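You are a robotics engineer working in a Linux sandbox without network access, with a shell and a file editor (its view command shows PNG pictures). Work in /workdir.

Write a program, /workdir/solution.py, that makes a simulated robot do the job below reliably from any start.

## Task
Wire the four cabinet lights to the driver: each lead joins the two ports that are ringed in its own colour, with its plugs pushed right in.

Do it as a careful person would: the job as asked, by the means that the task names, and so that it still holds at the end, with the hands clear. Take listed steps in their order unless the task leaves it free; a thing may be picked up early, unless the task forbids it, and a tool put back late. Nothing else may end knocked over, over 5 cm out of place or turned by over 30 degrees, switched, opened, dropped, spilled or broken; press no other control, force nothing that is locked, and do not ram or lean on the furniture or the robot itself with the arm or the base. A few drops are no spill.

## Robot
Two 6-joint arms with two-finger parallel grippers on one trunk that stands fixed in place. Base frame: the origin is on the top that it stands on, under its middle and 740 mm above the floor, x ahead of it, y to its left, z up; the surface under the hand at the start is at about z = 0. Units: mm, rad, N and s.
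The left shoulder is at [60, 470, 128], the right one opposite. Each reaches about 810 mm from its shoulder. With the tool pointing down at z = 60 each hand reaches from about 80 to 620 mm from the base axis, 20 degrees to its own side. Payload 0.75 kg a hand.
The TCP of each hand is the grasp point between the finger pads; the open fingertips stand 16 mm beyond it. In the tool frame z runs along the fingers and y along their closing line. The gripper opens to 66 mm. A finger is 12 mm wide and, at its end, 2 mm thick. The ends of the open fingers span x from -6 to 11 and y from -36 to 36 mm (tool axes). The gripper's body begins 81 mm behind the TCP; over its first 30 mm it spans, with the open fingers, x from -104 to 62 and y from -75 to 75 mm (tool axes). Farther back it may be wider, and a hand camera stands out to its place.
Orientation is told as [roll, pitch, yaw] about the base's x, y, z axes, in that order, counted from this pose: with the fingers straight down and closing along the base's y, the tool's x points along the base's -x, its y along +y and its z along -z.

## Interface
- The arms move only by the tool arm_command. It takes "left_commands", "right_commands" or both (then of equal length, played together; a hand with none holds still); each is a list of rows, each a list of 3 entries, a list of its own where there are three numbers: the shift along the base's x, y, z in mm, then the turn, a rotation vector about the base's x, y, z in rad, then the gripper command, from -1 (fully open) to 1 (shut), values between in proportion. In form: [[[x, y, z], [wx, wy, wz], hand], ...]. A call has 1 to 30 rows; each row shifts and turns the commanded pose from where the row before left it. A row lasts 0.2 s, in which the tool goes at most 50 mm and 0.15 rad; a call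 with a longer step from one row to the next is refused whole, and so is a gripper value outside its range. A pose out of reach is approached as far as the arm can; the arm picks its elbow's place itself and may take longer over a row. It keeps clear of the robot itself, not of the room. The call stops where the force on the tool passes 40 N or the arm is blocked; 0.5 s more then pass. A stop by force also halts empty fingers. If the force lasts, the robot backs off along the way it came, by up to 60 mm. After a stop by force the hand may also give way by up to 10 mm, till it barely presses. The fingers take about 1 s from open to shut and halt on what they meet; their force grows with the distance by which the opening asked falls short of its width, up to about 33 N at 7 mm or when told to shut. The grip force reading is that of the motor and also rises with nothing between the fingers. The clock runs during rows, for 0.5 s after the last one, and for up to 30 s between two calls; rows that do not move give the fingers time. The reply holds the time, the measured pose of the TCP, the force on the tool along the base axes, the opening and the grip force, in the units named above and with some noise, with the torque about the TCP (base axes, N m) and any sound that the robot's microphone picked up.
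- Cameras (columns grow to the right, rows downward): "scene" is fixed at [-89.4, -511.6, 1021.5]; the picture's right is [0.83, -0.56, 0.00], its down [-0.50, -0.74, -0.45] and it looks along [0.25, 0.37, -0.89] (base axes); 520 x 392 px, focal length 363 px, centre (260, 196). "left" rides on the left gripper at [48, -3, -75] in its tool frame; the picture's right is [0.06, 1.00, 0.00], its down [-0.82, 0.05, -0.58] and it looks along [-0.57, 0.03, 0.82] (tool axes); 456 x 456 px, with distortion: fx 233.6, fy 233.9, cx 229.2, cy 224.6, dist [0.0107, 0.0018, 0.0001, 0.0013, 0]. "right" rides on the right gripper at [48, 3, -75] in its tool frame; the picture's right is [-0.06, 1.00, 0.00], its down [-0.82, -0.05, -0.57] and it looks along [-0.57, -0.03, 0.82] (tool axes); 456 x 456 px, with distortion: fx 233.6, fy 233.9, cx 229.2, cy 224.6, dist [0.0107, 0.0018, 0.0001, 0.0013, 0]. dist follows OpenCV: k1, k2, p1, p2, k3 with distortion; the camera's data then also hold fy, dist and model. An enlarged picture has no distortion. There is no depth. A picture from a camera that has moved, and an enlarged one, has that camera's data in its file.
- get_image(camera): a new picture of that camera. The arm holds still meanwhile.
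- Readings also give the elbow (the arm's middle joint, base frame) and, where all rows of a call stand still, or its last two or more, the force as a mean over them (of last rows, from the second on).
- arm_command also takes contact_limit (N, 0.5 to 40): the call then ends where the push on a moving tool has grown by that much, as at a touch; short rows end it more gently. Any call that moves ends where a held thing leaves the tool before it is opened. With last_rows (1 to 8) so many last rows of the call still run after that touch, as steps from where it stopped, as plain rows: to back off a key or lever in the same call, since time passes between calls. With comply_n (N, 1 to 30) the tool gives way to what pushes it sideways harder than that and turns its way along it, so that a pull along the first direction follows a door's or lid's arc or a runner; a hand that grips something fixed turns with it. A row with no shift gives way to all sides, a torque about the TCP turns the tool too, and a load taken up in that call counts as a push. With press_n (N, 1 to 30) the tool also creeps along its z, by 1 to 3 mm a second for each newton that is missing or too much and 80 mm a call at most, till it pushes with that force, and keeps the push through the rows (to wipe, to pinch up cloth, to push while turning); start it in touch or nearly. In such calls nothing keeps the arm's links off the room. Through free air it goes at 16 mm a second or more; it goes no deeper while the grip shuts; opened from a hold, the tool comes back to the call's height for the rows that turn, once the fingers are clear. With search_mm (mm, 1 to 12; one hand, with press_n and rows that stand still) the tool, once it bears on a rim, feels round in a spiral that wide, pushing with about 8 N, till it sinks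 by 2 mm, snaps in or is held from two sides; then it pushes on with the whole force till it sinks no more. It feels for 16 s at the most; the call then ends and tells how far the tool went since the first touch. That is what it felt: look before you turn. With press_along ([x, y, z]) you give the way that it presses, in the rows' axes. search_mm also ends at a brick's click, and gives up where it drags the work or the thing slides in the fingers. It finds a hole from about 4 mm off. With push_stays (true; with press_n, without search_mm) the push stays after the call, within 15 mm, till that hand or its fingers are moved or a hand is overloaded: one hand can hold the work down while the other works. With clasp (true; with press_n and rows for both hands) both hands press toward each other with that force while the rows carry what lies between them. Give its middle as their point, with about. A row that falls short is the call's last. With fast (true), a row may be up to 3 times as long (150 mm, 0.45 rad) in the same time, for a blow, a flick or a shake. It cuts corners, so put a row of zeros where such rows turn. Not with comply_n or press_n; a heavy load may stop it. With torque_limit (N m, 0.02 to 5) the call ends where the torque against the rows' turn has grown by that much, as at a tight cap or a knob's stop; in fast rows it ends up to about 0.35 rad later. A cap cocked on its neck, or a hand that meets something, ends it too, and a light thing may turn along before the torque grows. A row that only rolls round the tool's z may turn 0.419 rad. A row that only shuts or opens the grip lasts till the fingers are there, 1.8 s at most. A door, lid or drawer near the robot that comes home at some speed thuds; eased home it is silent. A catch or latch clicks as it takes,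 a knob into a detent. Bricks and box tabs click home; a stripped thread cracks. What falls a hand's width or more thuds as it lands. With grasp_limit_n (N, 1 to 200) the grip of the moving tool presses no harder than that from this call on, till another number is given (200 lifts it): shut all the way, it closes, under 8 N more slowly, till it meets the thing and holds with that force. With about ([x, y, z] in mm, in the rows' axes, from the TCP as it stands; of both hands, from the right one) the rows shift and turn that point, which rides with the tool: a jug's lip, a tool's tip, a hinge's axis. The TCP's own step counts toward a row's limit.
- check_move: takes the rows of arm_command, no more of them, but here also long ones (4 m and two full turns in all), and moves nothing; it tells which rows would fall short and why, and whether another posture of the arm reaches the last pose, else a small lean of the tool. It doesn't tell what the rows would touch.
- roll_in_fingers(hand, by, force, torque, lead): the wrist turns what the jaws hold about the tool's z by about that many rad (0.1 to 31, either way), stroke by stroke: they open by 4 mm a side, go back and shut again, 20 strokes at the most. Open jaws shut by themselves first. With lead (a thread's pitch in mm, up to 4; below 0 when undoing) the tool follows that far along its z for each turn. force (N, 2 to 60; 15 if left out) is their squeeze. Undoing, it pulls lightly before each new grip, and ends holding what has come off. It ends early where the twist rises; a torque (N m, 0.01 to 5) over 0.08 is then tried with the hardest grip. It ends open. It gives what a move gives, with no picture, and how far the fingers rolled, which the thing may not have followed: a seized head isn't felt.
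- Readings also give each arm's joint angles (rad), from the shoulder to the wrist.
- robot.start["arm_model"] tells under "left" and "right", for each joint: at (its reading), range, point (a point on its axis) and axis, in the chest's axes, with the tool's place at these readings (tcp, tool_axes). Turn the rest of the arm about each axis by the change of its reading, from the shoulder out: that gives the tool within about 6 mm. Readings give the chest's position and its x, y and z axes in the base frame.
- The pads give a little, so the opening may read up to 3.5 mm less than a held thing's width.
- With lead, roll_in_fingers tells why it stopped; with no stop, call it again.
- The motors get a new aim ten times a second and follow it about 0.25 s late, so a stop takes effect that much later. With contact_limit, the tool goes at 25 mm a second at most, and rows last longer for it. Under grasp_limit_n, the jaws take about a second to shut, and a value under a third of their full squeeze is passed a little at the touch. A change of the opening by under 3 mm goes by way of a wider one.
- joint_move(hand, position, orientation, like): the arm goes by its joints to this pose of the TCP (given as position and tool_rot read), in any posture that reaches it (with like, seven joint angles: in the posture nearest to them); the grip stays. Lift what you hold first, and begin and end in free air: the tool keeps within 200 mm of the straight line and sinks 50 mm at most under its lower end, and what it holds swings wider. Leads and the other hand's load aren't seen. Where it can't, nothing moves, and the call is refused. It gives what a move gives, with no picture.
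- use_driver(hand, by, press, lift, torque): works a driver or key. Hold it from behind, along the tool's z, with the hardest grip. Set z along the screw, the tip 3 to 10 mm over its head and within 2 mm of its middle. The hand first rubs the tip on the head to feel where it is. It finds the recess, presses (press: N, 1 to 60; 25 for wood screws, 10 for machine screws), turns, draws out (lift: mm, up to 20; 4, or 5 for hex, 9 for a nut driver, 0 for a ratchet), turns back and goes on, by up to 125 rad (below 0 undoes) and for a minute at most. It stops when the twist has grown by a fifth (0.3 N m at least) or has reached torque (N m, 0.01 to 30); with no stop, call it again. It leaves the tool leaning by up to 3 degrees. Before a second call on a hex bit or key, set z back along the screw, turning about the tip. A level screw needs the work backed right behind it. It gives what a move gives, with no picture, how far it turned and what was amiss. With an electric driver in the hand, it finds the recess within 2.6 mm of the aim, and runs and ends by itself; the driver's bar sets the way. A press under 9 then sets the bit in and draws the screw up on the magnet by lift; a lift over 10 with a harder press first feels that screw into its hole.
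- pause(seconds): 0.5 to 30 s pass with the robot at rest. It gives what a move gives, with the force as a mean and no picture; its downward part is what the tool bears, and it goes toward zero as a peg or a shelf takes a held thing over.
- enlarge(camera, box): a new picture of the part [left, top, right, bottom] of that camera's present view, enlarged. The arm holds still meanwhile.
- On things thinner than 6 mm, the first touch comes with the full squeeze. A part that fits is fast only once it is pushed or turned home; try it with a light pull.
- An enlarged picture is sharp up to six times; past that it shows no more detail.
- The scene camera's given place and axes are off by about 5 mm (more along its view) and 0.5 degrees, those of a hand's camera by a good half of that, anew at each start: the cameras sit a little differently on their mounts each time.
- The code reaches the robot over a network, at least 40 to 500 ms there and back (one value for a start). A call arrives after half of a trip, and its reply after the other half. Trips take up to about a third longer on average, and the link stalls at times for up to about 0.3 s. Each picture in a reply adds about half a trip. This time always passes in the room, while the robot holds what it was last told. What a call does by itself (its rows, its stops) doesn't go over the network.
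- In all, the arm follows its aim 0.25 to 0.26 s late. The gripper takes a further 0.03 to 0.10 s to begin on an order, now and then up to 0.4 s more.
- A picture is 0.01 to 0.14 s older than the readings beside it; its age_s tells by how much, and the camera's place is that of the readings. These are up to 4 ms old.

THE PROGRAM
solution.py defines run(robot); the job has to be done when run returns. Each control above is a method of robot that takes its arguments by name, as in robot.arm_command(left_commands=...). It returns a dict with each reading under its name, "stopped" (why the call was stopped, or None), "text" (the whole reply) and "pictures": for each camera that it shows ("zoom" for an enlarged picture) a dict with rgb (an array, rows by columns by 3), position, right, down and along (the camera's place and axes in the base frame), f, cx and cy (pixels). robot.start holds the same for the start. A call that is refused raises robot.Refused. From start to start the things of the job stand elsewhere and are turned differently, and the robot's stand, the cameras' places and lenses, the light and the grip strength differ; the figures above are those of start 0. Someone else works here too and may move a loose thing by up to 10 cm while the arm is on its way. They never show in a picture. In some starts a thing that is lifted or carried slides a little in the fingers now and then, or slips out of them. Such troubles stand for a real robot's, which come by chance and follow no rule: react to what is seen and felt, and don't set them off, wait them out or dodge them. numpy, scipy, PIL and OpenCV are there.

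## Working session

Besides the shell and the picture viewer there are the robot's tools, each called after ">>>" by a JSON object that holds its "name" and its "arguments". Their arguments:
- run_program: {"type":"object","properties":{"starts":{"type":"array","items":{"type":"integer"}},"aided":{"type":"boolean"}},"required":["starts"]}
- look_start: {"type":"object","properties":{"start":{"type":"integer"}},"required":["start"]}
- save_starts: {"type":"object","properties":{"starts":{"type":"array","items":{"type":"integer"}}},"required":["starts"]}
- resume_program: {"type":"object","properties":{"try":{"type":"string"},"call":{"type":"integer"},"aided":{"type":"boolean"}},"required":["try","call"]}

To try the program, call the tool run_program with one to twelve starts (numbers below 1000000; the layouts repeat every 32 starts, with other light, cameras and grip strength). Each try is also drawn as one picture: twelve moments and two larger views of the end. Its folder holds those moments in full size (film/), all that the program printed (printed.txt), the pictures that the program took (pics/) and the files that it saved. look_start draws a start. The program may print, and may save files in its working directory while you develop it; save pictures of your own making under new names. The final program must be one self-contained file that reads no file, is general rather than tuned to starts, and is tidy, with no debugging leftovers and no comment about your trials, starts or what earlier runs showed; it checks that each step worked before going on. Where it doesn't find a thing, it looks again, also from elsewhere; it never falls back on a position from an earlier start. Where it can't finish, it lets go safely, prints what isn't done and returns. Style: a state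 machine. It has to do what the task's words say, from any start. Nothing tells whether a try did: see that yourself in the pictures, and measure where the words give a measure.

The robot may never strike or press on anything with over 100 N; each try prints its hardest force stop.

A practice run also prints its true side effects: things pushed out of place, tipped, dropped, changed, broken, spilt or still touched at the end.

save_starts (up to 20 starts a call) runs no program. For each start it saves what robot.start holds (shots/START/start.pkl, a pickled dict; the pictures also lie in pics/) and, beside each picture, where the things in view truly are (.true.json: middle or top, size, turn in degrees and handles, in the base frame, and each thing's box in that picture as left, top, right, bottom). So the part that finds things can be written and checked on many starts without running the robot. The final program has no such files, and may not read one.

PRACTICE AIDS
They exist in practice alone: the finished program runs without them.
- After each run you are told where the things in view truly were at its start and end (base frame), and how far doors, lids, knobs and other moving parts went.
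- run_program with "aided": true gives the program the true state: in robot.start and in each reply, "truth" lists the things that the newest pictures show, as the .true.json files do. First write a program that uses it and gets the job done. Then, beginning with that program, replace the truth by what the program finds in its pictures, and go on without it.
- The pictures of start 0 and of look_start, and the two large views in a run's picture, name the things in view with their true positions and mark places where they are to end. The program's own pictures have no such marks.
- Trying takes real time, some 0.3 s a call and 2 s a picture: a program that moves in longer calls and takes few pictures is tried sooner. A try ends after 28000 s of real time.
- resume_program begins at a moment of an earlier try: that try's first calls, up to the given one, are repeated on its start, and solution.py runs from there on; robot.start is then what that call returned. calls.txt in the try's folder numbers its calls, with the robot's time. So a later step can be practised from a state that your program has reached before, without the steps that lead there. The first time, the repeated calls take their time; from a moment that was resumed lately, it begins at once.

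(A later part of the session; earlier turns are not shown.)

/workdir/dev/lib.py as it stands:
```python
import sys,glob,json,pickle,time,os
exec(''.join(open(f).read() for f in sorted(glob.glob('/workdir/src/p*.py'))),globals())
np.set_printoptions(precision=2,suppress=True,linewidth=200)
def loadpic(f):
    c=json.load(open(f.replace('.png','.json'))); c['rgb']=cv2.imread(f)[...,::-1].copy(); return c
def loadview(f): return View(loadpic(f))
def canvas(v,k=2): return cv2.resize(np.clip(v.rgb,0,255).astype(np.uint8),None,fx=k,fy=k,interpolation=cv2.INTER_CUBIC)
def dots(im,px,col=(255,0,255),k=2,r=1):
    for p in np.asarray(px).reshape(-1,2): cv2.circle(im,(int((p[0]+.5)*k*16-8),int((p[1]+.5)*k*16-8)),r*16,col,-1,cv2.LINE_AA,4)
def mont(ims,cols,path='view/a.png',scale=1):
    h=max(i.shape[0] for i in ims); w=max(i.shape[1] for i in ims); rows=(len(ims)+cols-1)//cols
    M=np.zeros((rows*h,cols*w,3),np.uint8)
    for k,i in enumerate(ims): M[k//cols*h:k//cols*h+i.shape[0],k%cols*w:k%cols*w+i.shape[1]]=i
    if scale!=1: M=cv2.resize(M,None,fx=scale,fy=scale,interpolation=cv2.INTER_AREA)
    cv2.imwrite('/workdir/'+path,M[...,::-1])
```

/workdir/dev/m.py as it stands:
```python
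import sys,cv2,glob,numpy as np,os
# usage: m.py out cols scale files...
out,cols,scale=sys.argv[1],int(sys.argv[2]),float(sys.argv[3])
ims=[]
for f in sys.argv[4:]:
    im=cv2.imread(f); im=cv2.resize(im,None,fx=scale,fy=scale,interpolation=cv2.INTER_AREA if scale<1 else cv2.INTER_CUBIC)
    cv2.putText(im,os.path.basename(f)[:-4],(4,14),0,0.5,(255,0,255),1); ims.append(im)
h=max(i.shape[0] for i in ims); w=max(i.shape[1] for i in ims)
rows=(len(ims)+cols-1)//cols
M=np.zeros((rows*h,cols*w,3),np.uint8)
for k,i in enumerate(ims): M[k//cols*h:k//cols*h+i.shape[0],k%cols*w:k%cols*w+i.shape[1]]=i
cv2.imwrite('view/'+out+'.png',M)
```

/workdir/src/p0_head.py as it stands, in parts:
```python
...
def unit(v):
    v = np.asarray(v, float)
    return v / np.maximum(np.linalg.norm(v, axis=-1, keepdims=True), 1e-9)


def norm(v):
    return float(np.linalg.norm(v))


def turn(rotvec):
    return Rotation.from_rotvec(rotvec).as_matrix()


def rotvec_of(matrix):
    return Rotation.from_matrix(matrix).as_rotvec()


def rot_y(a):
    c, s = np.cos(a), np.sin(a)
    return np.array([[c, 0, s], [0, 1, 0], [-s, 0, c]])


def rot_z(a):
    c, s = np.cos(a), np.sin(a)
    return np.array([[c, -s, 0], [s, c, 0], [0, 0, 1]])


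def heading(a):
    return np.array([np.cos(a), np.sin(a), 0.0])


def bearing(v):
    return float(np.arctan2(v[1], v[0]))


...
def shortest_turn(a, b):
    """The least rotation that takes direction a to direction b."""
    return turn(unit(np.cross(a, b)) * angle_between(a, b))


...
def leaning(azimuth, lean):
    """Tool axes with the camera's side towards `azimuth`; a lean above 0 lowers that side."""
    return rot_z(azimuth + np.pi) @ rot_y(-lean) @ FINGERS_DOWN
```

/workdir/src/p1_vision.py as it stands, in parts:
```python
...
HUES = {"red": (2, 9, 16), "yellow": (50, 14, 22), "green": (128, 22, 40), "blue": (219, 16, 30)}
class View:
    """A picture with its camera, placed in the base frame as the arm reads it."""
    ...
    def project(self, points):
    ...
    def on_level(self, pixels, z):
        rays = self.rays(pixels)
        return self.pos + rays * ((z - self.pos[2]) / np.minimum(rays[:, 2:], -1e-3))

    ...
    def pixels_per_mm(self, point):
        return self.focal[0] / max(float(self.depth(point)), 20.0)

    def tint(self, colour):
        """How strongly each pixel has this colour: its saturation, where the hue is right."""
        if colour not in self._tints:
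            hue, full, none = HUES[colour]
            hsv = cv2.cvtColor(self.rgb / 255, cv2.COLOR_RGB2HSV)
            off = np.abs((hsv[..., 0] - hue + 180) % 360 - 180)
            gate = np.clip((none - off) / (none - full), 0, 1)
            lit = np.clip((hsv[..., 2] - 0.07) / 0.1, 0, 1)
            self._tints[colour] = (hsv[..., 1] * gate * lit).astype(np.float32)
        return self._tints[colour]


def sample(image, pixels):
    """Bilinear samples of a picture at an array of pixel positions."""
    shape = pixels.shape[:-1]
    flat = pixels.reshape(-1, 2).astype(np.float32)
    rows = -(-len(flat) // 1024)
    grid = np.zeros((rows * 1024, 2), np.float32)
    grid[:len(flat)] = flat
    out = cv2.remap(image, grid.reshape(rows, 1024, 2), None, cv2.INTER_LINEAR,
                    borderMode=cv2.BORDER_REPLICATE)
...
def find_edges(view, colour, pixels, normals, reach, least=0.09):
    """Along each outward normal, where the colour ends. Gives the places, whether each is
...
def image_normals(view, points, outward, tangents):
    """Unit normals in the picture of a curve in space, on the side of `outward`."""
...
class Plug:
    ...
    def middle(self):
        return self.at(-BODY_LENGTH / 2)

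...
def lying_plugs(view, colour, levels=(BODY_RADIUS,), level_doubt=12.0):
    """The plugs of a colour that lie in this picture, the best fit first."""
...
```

```bash
cd /workdir; cat > src/p2_arm.py <<'EOF'

# ---------------------------------------------------------------- arms

UPPER_ARM, FOREARM, HAND = np.array([59.55, 0.0, 300.0]), 300.0, 199.7
FULL_GAP = 66.0
FINGER_CORNER = np.array([8.5, 0.0, 15.0])     # the fingertips' corner on the camera's side
FINGER_HEEL = np.array([-4.0, 0.0, 15.5])      # and the one on the other side


class Arm:
    """One arm: its readings, its kinematics, its camera and its moves."""

    def __init__(self, robot, side):
        self.robot, self.side = robot, side
        self.sign = -1 if side == "left" else 1
        model = robot.start["arm_model"][side]
        self.joint_index = [0, 1, 3, 4, 5, 6]
        self.limits = np.array(model["range"])[self.joint_index]
        self.shoulder = np.array(model["point"][1]) + robot.start["chest position"]
        self.camera_shift = np.zeros(3)
        self.grip = -1.0
        self.read(robot.start)
        self.aim = (self.pos, self.axes)

    def read(self, reply):
        side = self.side
        self.pos = np.array(reply[side + "_position"], float)
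        self.axes = Rotation.from_euler("xyz", reply[side + "_tool_rot"]).as_matrix() @ FINGERS_DOWN
        self.joints = np.array(reply[side + "_joint angles"])[self.joint_index]
        self.force = np.array(reply[side + "_force"], float)
        self.gap = float(reply[side + "_finger_gap"])
        self.reply = reply

    # kinematics

    def forward(self, q):
        s = self.sign
        axes = rot_z(s * q[0]) @ rot_y(q[1])
        wrist = self.shoulder + axes @ UPPER_ARM
        axes = axes @ rot_y(q[2])
        wrist = wrist + axes[:, 2] * FOREARM
        axes = axes @ rot_z(s * q[3]) @ rot_y(q[4]) @ rot_z(s * q[5])
        return wrist + axes[:, 2] * HAND, axes

    def postures(self, pos, axes, margin=0.0):
        s = self.sign
        wrist = pos - axes[:, 2] * HAND - self.shoulder
        upper, kink = norm(UPPER_ARM), np.arctan2(UPPER_ARM[0], UPPER_ARM[2])
        cosine = (wrist @ wrist - upper ** 2 - FOREARM ** 2) / (2 * upper * FOREARM)
        if abs(cosine) >= 1:
            return []
        bend = np.arccos(cosine)
        waist = bearing(wrist)
        lift = (np.arctan2(norm(wrist[:2]), wrist[2])
                - np.arctan2(FOREARM * np.sin(bend), upper + FOREARM * cosine) - kink)
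        m = (rot_z(waist) @ rot_y(lift + bend + kink)).T @ axes
        found = []
        for flip in (1, -1):
            q = np.array([s * waist, lift, bend + kink, s * np.arctan2(flip * m[1, 2], flip * m[0, 2]),
                          flip * np.arccos(np.clip(m[2, 2], -1, 1)),
                          s * np.arctan2(flip * m[2, 1], -flip * m[2, 0])])
            if (q > self.limits[:, 0] + margin).all() and (q < self.limits[:, 1] - margin).all():
                found.append(q)
        return found

    def posture(self, pos, axes, like=None, margin=0.0):
        like = self.joints if like is None else like
        return min(self.postures(pos, axes, margin), key=lambda q: np.abs(q - like).sum(), default=None)

    # moves

    def play(self, path, gap=None, **options):
        """Send the commanded pose through the poses of `path`; tells whether it got to the end."""
        if gap is not None:
            self.grip = float(np.clip(1 - 2 * gap / FULL_GAP, -1, 1))
        for first in range(0, len(path), 30):
            rows = self.rows(path[first:first + 30])
            reply = self.robot.arm_command(**{self.side + "_commands": rows}, **options)
            self.read(reply)
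            self.aim = path[first:first + 30][-1]
            trace(self, reply, options)
            if reply["stopped"] or "out of reach" in reply["text"] or "press_n" in options:
                self.aim = (self.pos, self.axes)
                return False
        return True

    def rows(self, path):
        return [[(b[0] - a[0]).tolist(), rotvec_of(b[1] @ a[1].T).tolist(), self.grip]
                for a, b in zip([self.aim] + path, path)]

    def line(self, pos, axes=None, step=35.0, start=None):
        pos0, axes0 = start or self.aim
        shift = np.asarray(pos, float) - pos0
        spin = np.zeros(3) if axes is None else rotvec_of(axes @ axes0.T)
        n = int(max(1, np.ceil(norm(shift) / step), np.ceil(norm(spin) / 0.13)))
        return [(pos0 + shift * k / n, turn(spin * k / n) @ axes0) for k in range(1, n + 1)]

    def sweep(self, q0, q1, step=40.0):
        """Poses along a straight line in joint space."""
        n = 1
        while True:
            path = [self.forward(q0 + (q1 - q0) * k / n) for k in range(n + 1)]
            over = max(max(norm(b[0] - a[0]) / step, norm(rotvec_of(b[1] @ a[1].T)) / 0.135)
                       for a, b in zip(path, path[1:]))
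            if over <= 1:
                return path[1:]
            n = max(n + 1, int(n * over))

    def shift(self, by, step=35.0, gap=None, rest=0, **options):
        path = self.line(self.aim[0] + by, step=step)
        return self.play(path + path[-1:] * rest, gap, **options)

    def set_gap(self, gap, rest=4):
        self.play([self.aim] * rest, gap)

    # pictures

    def _view(self, picture):
        view = View(picture)
        view.pos = view.pos + self.axes @ self.camera_shift
        return view

    def look(self):
        self.last_view = self._view(self.robot.get_image(camera=self.side)["pictures"][self.side])
        self.lens = (self.last_view, self.pos, self.axes)
        return self.last_view

    def zoom(self, point, half_width):
        """An enlarged picture round a point, `half_width` mm to each side of it."""
        view, pos, axes = self.lens
        then = pos + axes @ self.axes.T @ (point - self.pos)
        half = float(np.clip(half_width * view.pixels_per_mm(then), 38, 200))
        centre = np.clip(view.project(then), half, view.size - half)
        box = np.r_[centre - half, centre + half].round().astype(int).tolist()
        return self._view(self.robot.enlarge(camera=self.side, box=box)["pictures"]["zoom"])

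    def find_fingers(self, view):
        """Where the open fingertips show the camera to sit, as a shift in the tool frame."""
        corners = []
        for sign in (-1, 1):
            expected = view.project(self.pos + self.axes @ (FINGER_CORNER + [0, sign * self.gap / 2, 0]))
            half = int(13 * view.pixels_per_mm(self.pos))
            left, top = (expected - half).astype(int)
            if left < 0 or top < 0:
                return None
            light = view.rgb[top:top + 2 * half, left:left + 2 * half].max(2)
            light = cv2.resize(light, None, fx=4, fy=4, interpolation=cv2.INTER_CUBIC)
            ground, finger = np.percentile(light, [50, 10])
            if ground < finger + 30:
                return None
            dark = (light < 0.6 * ground + 0.4 * finger).astype(np.uint8)
            _, labels, stats, _ = cv2.connectedComponentsWithStats(dark)
            rows, columns = np.nonzero(labels == 1 + np.argmax(stats[1:, cv2.CC_STAT_AREA]))
            i = np.argmax(-rows - 0.7 * sign * columns)
            corners.append((np.array([columns[i], rows[i]]) + 0.5) / 4 - 0.5 + [left, top])
        rays = view.rays(corners) @ self.axes
        between = np.stack([rays[1], -rays[0]], 1)
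        depths = np.linalg.lstsq(between, [0, self.gap + 0.3, 0], rcond=None)[0]
        seen = self.axes.T @ (view.pos - self.pos) + (rays[1] * depths[0] + rays[0] * depths[1]) / 2
        shift = self.camera_shift + FINGER_CORNER - seen
        return shift if norm(between @ depths - [0, self.gap + 0.3, 0]) < 1.5 and norm(shift) < 14 else None

EOF
cat > src/p9_dev.py <<'EOF'

import pickle, time
np.set_printoptions(precision=2, suppress=True, linewidth=200)


def trace(arm, r, options):
    extra = [l for l in r['text'].split('\n') if not l.startswith(('left_', 'right_', 'clock', 'chest')) and 'joints allow' not in l]
    print('   %s t%.0f' % (arm.side[0], r['clock']), 'p', arm.pos, 'lag', arm.pos - arm.aim[0], 'F', arm.force, 'gap', arm.gap, r[arm.side + '_grasp_force'], 'q', arm.joints, options or '', r['stopped'] or '', extra or '')


def truth(r, name):
    for t in r.get('truth', []):
        if name in t['name'] and 'plug' in t['name']:
            print('      truth', t['name'], t['centre'], 'tilt', t['tilt'], 'yaw', t['yaw'], t['foot_top_z'])
EOF
cat > dev/e1.py <<'EOF'

def jgo(arm, pos, axes, gap=None):
    q0 = arm.posture(*arm.aim); q1 = arm.posture(np.array(pos, float), axes, q0)
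    return arm.play(arm.sweep(q0, q1), gap)

def grasp_pose(plug, lean, lead=4.0):
    axes = leaning(bearing(plug.axis), -lean)
    d = heading(bearing(plug.axis))
    pos = plug.face - d * lead - d * (d @ (axes @ FINGER_CORNER))
    pos[2] = plug.middle[2] - BODY_RADIUS - (axes @ FINGER_HEEL)[2]
    return pos, axes

def run(robot):
    arm = Arm(robot, 'left'); other = Arm(robot, 'right'); col = 'red'
    jgo(other, [350, -300, 200], leaning(np.pi, 0))
    jgo(arm, [330, 450, 170], leaning(rad(-90), rad(-38)))
    v = arm.look(); s = arm.find_fingers(v); print('shift', s); arm.camera_shift = s
    v = arm.zoom(np.array([330, 450, 0.]), 90)
    plug = lying_plugs(v, col)[0]; print(plug.face, plug.axis, plug.quality)
    for up in (60, 22):
        pos, axes = grasp_pose(plug, rad(38))
        arm.play(arm.line(pos + UP * up + (arm.aim[0] - arm.pos), axes), gap=28)
        v = arm.zoom(plug.middle, 35)
        ps = lying_plugs(v, col); plug = min(ps, key=lambda p: norm(p.face - plug.face)); print(plug.face, plug.axis, plug.quality)
    pos, axes = grasp_pose(plug, rad(38)); print('goal', pos)
    arm.play(arm.line(pos - UP * 1 + (arm.aim[0] - arm.pos), axes, step=6))
    v = arm.zoom(plug.middle, 30)
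    ps = lying_plugs(v, col); plug = min(ps, key=lambda p: norm(p.face - plug.face)); print(plug.face, plug.axis, plug.quality, grasp_pose(plug, rad(38))[0] - arm.pos)
    robot.enlarge(camera='scene', box=[150, 10, 250, 110])
    arm.set_gap(0, 6); arm.zoom(plug.middle, 25); truth(arm.reply, col)
    arm.shift(UP * 30, step=10); arm.shift(UP * 90); arm.look(); arm.zoom(arm.pos + arm.axes @ [3, 0, 13], 25); truth(arm.reply, col)
    jgo(arm, [320, 330, 130], leaning(rad(100), rad(52))); arm.look(); arm.zoom(arm.pos + arm.axes @ [3, 0, 13], 25); truth(arm.reply, col)
    robot.enlarge(camera='scene', box=[150, 10, 310, 170])
    jgo(arm, [262, 150, 95], leaning(rad(100), rad(52))); arm.look(); arm.zoom(arm.pos + arm.axes @ [3, 0, 13], 25); truth(arm.reply, col)
    robot.enlarge(camera='scene', box=[150, 10, 310, 170])
EOF
cat src/p*.py dev/e1.py > solution.py
cat > dev/last.sh <<'EOF'
#!/bin/bash
# montage of the last run's pictures: last.sh cols scale [first] [last]
R=$(ls -d /workdir/runs/* | tail -1); cd /workdir
python3 dev/m.py a $1 $2 $(ls $R/pics/*.png | tail -n +4 | sed -n "${3:-1},${4:-999}p")
EOF
chmod +x dev/last.sh
```

```text
(no output)
```

>>> {"name": "run_program", "arguments": {"starts": [0], "aided": true}}

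```text
start 0: the program ran to its end; ended at 30 s after 25 calls; force stops 0; side effects: wi red lead b is still touched; picture: runs/008_start0/film.png
truly, at the start (base frame, mm): red light lead middle [321.0, 550.0, 3.0]; red barrel plug middle [315.0, 446.0, 7.0], turned -53.0 degrees; red barrel plug middle [356.0, 454.0, 7.0], turned -165.0 degrees; yellow light lead middle [242.0, 593.0, 3.0]; yellow barrel plug middle [217.0, 475.0, 6.0], turned -10.0 degrees; yellow barrel plug middle [278.0, 514.0, 6.0], turned 179.0 degrees; green light lead middle [437.0, -457.0, 3.0]; green barrel plug middle [416.0, -356.0, 7.0], turned -170.0 degrees; green barrel plug middle [458.0, -356.0, 7.0], turned -27.0 degrees; blue light lead middle [285.0, -461.0, 3.0]; blue barrel plug middle [239.0, -369.0, 7.0], turned -29.0 degrees; blue barrel plug middle [279.0, -358.0, 7.0], turned 3.0 degrees; cabinet light panel middle [251.0, 49.0, 21.0], turned -108.0 degrees
truly, at the end (base frame, mm): red light lead middle [322.0, 192.0, 61.0]; red barrel plug middle [310.0, 335.0, 7.0], turned -173.0 degrees; red barrel plug middle [258.0, 139.0, 91.0], turned -78.0 degrees; yellow light lead middle [242.0, 593.0, 3.0]; yellow barrel plug middle [217.0, 475.0, 6.0], turned -10.0 degrees; yellow barrel plug middle [278.0, 514.0, 6.0], turned 179.0 degrees; green light lead middle [437.0, -457.0, 3.0]; green barrel plug middle [416.0, -356.0, 7.0], turned -170.0 degrees; green barrel plug middle [458.0, -356.0, 7.0], turned -27.0 degrees; blue light lead middle [285.0, -461.0, 3.0]; blue barrel plug middle [279.0, -358.0, 7.0], turned 3.0 degrees; cabinet light panel middle [251.0, 49.0, 21.0], turned -108.0 degrees
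   r t2 p [ 351.7 -300.1  204.5] lag [ 1.7 -0.1  4.5] F [7.5 5.1 2.8] gap 66.1 0.0 q [ 0.52 -0.07  1.73  0.01  1.48  0.52]   
   l t6 p [329.5 450.6 171.7] lag [-0.5  0.6  1.7] F [7.1 2.6 0.1] gap 66.1 0.0 q [-0.35 -0.17  2.09  0.59  1.5   1.09]   
shift [-1.48  2.11 -0.4 ]
[369.34 436.33   5.44] [ 0.2  -0.98 -0.05] 1.0
   l t8 p [364.3 458.2  77.8] lag [-1.63  2.92  5.28] F [-0.2  0.3  3.1] gap 28.1 0.0 q [-0.36  0.02  2.23  0.72  1.12  1.01]   
[364.75 443.41   9.59] [ 0.19 -0.98  0.01] 1.0
   l t10 p [362.1 459.4  40.2] lag [-0.4  -0.63  5.81] F [1.5 0.2 4. ] gap 28.1 0.2 q [-0.37  0.11  2.28  0.76  1.02  0.9 ]   
[363.39 445.12   8.51] [ 0.2  -0.98  0.01] 1.0
goal [359.44 464.66  16.55]
   l t12 p [359.2 462.6  16.8] lag [-0.64 -2.69  7.06] F [ 0.  -0.6  8.4] gap 27.5 0.0 q [-0.38  0.18  2.3   0.8   0.97  0.81]   
[362.23 445.96   7.76] [ 0.2  -0.98 -0.03] 1.0 [-0.97  2.89 -0.46]
   l t16 p [360.8 463.7  16.5] lag [ 0.96 -1.59  6.76] F [-1.  -0.8  5.5] gap 11.3 33.0 q [-0.39  0.18  2.3   0.81  0.96  0.81]   
      truth red barrel plug [315.0, 446.0, 7.0] tilt 90 yaw -15.0 [0.0, 13.0]
      truth red barrel plug [358.0, 454.0, 7.0] tilt 90 yaw -162.0 [0.0, 13.0]
   l t18 p [353.9 462.3  39.2] lag [-5.94 -2.99 -0.54] F [-0.3 -0.7 -5.9] gap 11.3 33.5 q [-0.39  0.11  2.29  0.75  1.05  0.9 ]   
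   l t19 p [356.8 463.3 127.1] lag [-3.04 -1.99 -2.64] F [ 0.2  0.4 -5.5] gap 11.3 32.8 q [-0.39 -0.08  2.16  0.66  1.29  1.13]   
      truth red barrel plug [309.0, 445.0, 7.0] tilt 90 yaw 8.0 [-3.0, 16.0]
      truth red barrel plug [353.0, 456.0, 115.0] tilt 90 yaw -175.0 [108.0, 122.0]
   l t26 p [320.3 333.3 132.1] lag [0.3 3.3 2.1] F [ 7.7  2.5 -2.2] gap 11.3 33.2 q [-0.09 -0.2   2.42  1.05  1.15 -2.04]   
      truth red barrel plug [316.0, 323.0, 121.0] tilt 5 yaw -78.0 [99.0, 144.0]
   l t29 p [262.2 151.1 100.5] lag [0.2 1.1 5.5] F [0.3 0.3 4.1] gap 11.3 33.4 q [ 0.74 -0.11  2.46  1.58  0.52 -2.03]   
      truth red barrel plug [309.0, 371.0, 8.0] tilt 85 yaw -168.0 [-3.0, 18.0]
      truth red barrel plug [257.0, 139.0, 92.0] tilt 2 yaw -79.0 [70.0, 114.0]
```

```bash
cd /workdir; dev/last.sh 4 0.9
```

```text
(no output)
```

View /workdir/view/a.png

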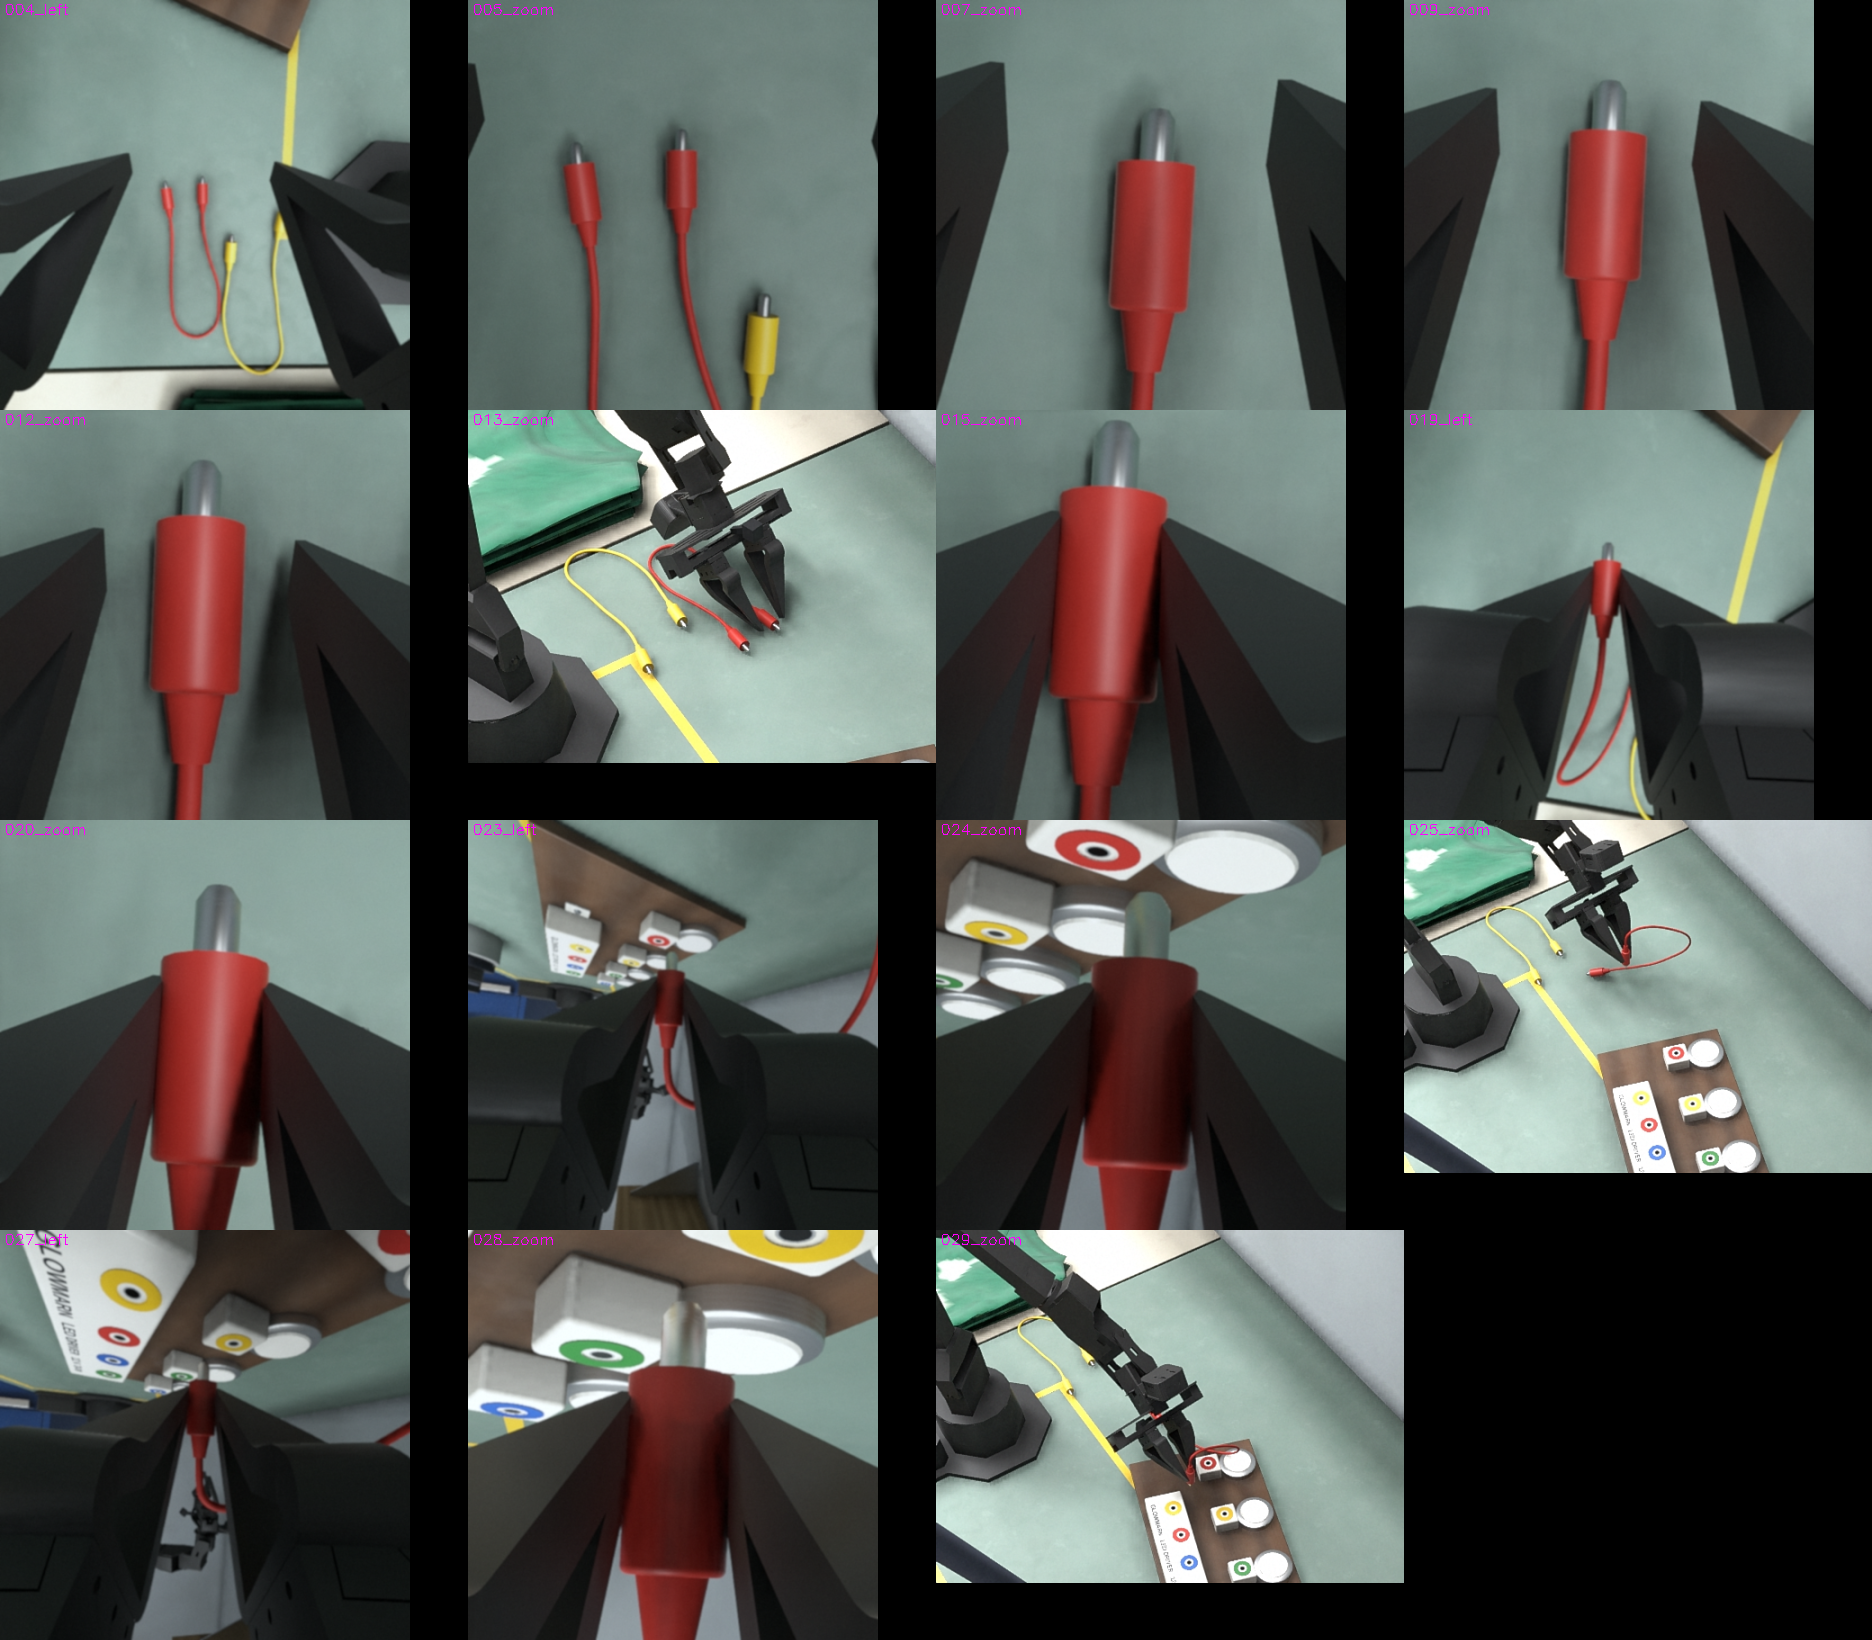

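```bash
cd /workdir; cat > src/p1b_panel.py <<'EOF'

# ---------------------------------------------------------------- ports and panel

RING_OUTER, RING_INNER = 12.5, 6.0
# The ports on the panel (along it, across it, height): the driver's row, then the lights' row.
PORTS = np.array([[u, -42.0, 42.0] for u in (-75, -25, 25, 75)]
                 + [[u, 31.0, 33.5] for u in (-150, -50, 50, 150)])


def circle(radius, count, phase=0.0):
    a = (np.arange(count) + phase) * 2 * np.pi / count
    return radius * np.stack([np.cos(a), np.sin(a), np.zeros(count)], 1)


def ring_scores(view, colour, centres, axes=np.eye(3), size=1.0):
    """How well a ring of this colour on a white ground fits at each of the centres."""
    def read(image, radius, count):
        return sample(image, view.project(centres[:, None] + circle(radius * size, count) @ axes.T))

    tint = view.tint(colour)
    band = np.minimum(np.minimum(read(tint, 8.0, 16), read(tint, 10.7, 16)), 0.45).mean(1)
    outside = read(view.whiteness(), 14.3, 16).mean(1)
    inside = np.minimum(read(tint, 4.0, 6), 0.45).mean(1)
    return band / 0.45 * (0.3 + 0.7 * outside) * (1 - 0.5 * inside / 0.45)


def fit_rings(view, origin, axes, rings, prior, reaches):
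    """Fit the pose of a set of rings, each given as (colour, centre in the set's own frame).
    Gives the pose and, for each ring, the share of its edge that was found in place."""
    spokes = circle(1.0, 36)
    tangents = np.cross(UP, spokes)
    shares = np.zeros(len(rings))
    for reach in reaches:
        model, found, normals, good, owner, scales = [], [], [], [], [], []
        for k, (colour, centre) in enumerate(rings):
            scale = view.pixels_per_mm(origin + axes @ centre)
            for radius, way, every in ((RING_OUTER, 1, 1), (RING_INNER, -1, 2)):
                local = centre + radius * spokes[::every]
                pixels, normal = image_normals(view, origin + local @ axes.T,
                                               way * spokes[::every] @ axes.T, tangents[::every] @ axes.T)
                edge, clear, beyond = find_edges(view, colour, pixels, normal, max(reach * scale, 1.5))
                white = (np.ptp(beyond, axis=1) < 0.3 * beyond.max(1)) & (beyond.max(1) > 90)
                for store, value in ((model, local), (found, edge), (normals, normal), (good, clear & white)):
                    store.append(value)
                owner.append(np.full(len(local), k))
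                scales.append(np.full(len(local), scale))
        model, found, normals, good, owner, scales = map(np.concatenate, (model, found, normals, good, owner, scales))
        if good.sum() < 12:
            return origin, axes, np.zeros(len(rings))
        pivot = model[good].mean(0)
        tolerance = np.maximum(0.5, 0.25 * reach * scales) if reach > 0.7 else 0.5

        def varied(x, origin=origin, axes=axes, pivot=pivot):
            turned = turn(0.02 * x[3:]) @ axes
            return origin + axes @ pivot + x[:3] - turned @ pivot, turned

        def misses(x):
            o, a = varied(x)
            return ((view.project(o + model @ a.T) - found) * normals).sum(1)

        def cost(x):
            miss = (misses(x) / tolerance)[good]
            return np.r_[np.sign(miss) * np.sqrt(np.log1p(miss ** 2)), prior(*varied(x)), 0.01 * x]

        x = least_squares(cost, np.zeros(6), method="lm", max_nfev=120).x
        close = good & (np.abs(misses(x)) < np.maximum(1.0, 0.2 * scales))
        shares = np.array([close[owner == k].mean() for k in range(len(rings))])
        origin, axes = varied(x)
    return origin, axes, shares


class Port:
    def __init__(self, centre, normal, quality):
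        self.centre, self.normal, self.quality = centre, normal, quality


def find_port(view, colour, near, normal, radius):
    """The ring of this colour within `radius` mm of `near`, or None."""
    axes = shortest_turn(UP, normal)
    sight = unit(near - view.pos)
    frame = np.linalg.svd(sight[None])[2]
    across = np.arange(-radius, radius + 0.1, 1.2)
    deep = np.arange(-radius, radius + 0.1, 6.0) if radius > 6 else np.array([-3.0, 0.0, 3.0])
    centres = near + np.stack(np.meshgrid(deep, across, across), -1).reshape(-1, 3) @ frame
    scores = ring_scores(view, colour, centres, axes)
    if scores.max() < 0.25:
        return None

    def prior(_, fitted):
        return np.cross(fitted[:, 2], normal) / 0.05

    centre, axes, shares = fit_rings(view, centres[np.argmax(scores)], axes, [(colour, np.zeros(3))],
                                     prior, (2.0, 1.2, 0.7, 0.4))
    return Port(centre, axes[:, 2], shares[0]) if shares[0] > 0.3 else None


class Panel:
    """The panel's pose and the colour of each of its ports."""

    def __init__(self, origin, axes, colours):
        self.origin, self.axes, self.colours = origin, axes, colours

    def place(self, local):
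        return self.origin + np.asarray(local) @ self.axes.T

    def local(self, points):
        return (np.asarray(points) - self.origin) @ self.axes

    def port(self, index):
        return self.place(PORTS[index])


def rings_in(view):
    """The rings that a picture from above shows, as (colour, place, score)."""
    rings = []
    for colour in HUES:
        rows, columns = np.nonzero(view.tint(colour) > 0.3)
        if not len(rows):
            continue
        spots = view.on_level(np.c_[columns, rows], 38.0)
        spots = spots[np.linalg.norm(spots - view.pos, axis=1) < 600]
        spots = np.unique(np.round(spots / [4, 4, 1]), axis=0) * [4, 4, 1]
        spots = (spots[:, None] + circle(9.0, 8)).reshape(-1, 3)
        spots = np.unique(np.round(spots / [1.5, 1.5, 1]), axis=0) * [1.5, 1.5, 1]
        if not len(spots):
            continue
        scores = np.max([ring_scores(view, colour, spots, size=s) for s in (0.92, 1.0, 1.08)], 0)
        for _ in range(3):
            i = int(np.argmax(scores))
            if scores[i] < 0.3:
                break
            rings.append((colour, spots[i], scores[i]))
            scores[np.linalg.norm(spots - spots[i], axis=1) < 25] = 0
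    return rings


def find_panel(view, colours):
    """The panel in a picture from above, or None. `colours` holds the ports' colours as far
    as they are known; the panel that comes back knows those of the rings seen too."""
    rings = rings_in(view)
    best, best_score = None, 0.0
    places = np.array([r[1] for r in rings])
    flat = np.array([r[1][0] + 1j * r[1][1] for r in rings])
    slots = PORTS[:, 0] + 1j * PORTS[:, 1]
    for (a, b), (i, j) in itertools.product(itertools.combinations(range(len(rings)), 2),
                                            itertools.permutations(range(len(PORTS)), 2)):
        gain = (flat[b] - flat[a]) / (slots[j] - slots[i])
        if not 0.85 < abs(gain) < 1.18:
            continue
        away = np.abs((flat[a] + (slots - slots[i]) * gain)[:, None] - flat)
        pairs = [(s, r) for s, r in enumerate(away.argmin(1))
                 if away[s, r] < 14 and colours[s] in (None, rings[r][0])]
        score = sum(1 - away[s, r] / 40 for s, r in pairs)
        if score > best_score and len(pairs) >= 4 and pairs[0][0] < 4 <= pairs[-1][0]:
            best, best_score = (pairs, np.angle(gain)), score
    if best is None:
        return None
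    pairs, yaw = best
    seen, matched = np.array(pairs).T
    axes = rot_z(yaw)
    origin = places[matched].mean(0) - axes @ PORTS[seen].mean(0)
    pixels = view.project(places[matched])

    def prior(o, a):
        return np.r_[np.cross(a[:, 2], UP) / 0.05, o[2] / 15.0]

    def cost(x):
        o, a = origin + x[:3], turn(x[3:]) @ axes
        return np.r_[(view.project(o + PORTS[seen] @ a.T) - pixels).ravel() / 1.5, prior(o, a)]

    x = least_squares(cost, np.zeros(6), loss="soft_l1").x
    origin, axes, shares = fit_rings(view, origin + x[:3], turn(x[3:]) @ axes,
                                     [(rings[r][0], PORTS[s]) for s, r in pairs], prior, (2.5, 1.5, 0.7))
    if (shares > 0.3).sum() < 4:
        return None
    colours = list(colours)
    for (s, r), share in zip(pairs, shares):
        if share > 0.3:
            colours[s] = rings[r][0]
    return Panel(origin, axes, colours)

EOF
python3 - <<'EOF'
import re
s=open('/workdir/src/p1_vision.py').read()
s=s.replace('''        return self._tints[colour]

''','''        return self._tints[colour]

    def whiteness(self):
        """1 where a pixel is light and without colour, 0 where it is dark or coloured."""
        if "white" not in self._tints:
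            high, low = self.rgb.max(2), self.rgb.min(2)
            grey = np.clip((0.3 - (high - low) / (high + 1)) / 0.15, 0, 1)
            self._tints["white"] = (grey * np.clip((high - 80) / 60, 0, 1)).astype(np.float32)
        return self._tints["white"]

''')
open('/workdir/src/p1_vision.py','w').write(s)
EOF
cat > dev/t6.py <<'EOF'
import sys; sys.path.insert(0,'dev')
from lib import *
ims=[]
for f in ['runs/004_start0/pics/008_right.png']+['runs/005_start0/pics/%s_left.png'%k for k in('004','006','011')]:
    v=loadview(f); t=time.time(); p=find_panel(v,[None]*8); print(f,time.time()-t)
    im=canvas(v)
    if p:
        print(p.origin,np.degrees(Rotation.from_matrix(p.axes).as_euler('xyz')),p.colours)
        for i in range(8):
            for r in(RING_INNER,RING_OUTER): dots(im,v.project(p.place(PORTS[i]+circle(r,16))))
        for z in(0,10):
            dots(im,v.project(p.place([[a*200,b*100,z] for a in(-1,1) for b in(-1,1)])),(0,255,255),r=2)
        if 'left' in f and '004_l' in f or '011' in f or '006' in f:
            pickle.dump((p.origin,p.axes),open('view/pan_%s.pkl'%os.path.basename(f)[:3],'wb'))
    ims.append(im)
mont(ims,2)
EOF
python3 dev/t6.py
```

```text
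runs/004_start0/pics/008_right.png 0.13352417945861816
[234.66  44.41   5.74] [  -1.09   -1.04 -107.3 ] ['yellow', 'red', 'blue', 'green', 'red', 'yellow', 'green', 'blue']
runs/005_start0/pics/004_left.png 0.11893129348754883
[226.76  47.88   2.55] [  -2.01   -1.83 -110.15] ['yellow', 'red', 'blue', 'green', 'red', 'yellow', 'green', 'blue']
runs/005_start0/pics/006_left.png 0.11052083969116211
[228.12  43.93   5.68] [  -1.84   -2.34 -109.4 ] ['yellow', 'red', 'blue', 'green', 'red', 'yellow', None, None]
runs/005_start0/pics/011_left.png 0.16371631622314453
[229.99  47.69   6.79] [  -0.4    -1.87 -109.46] ['yellow', 'red', 'blue', 'green', 'red', 'yellow', 'green', 'blue']
```

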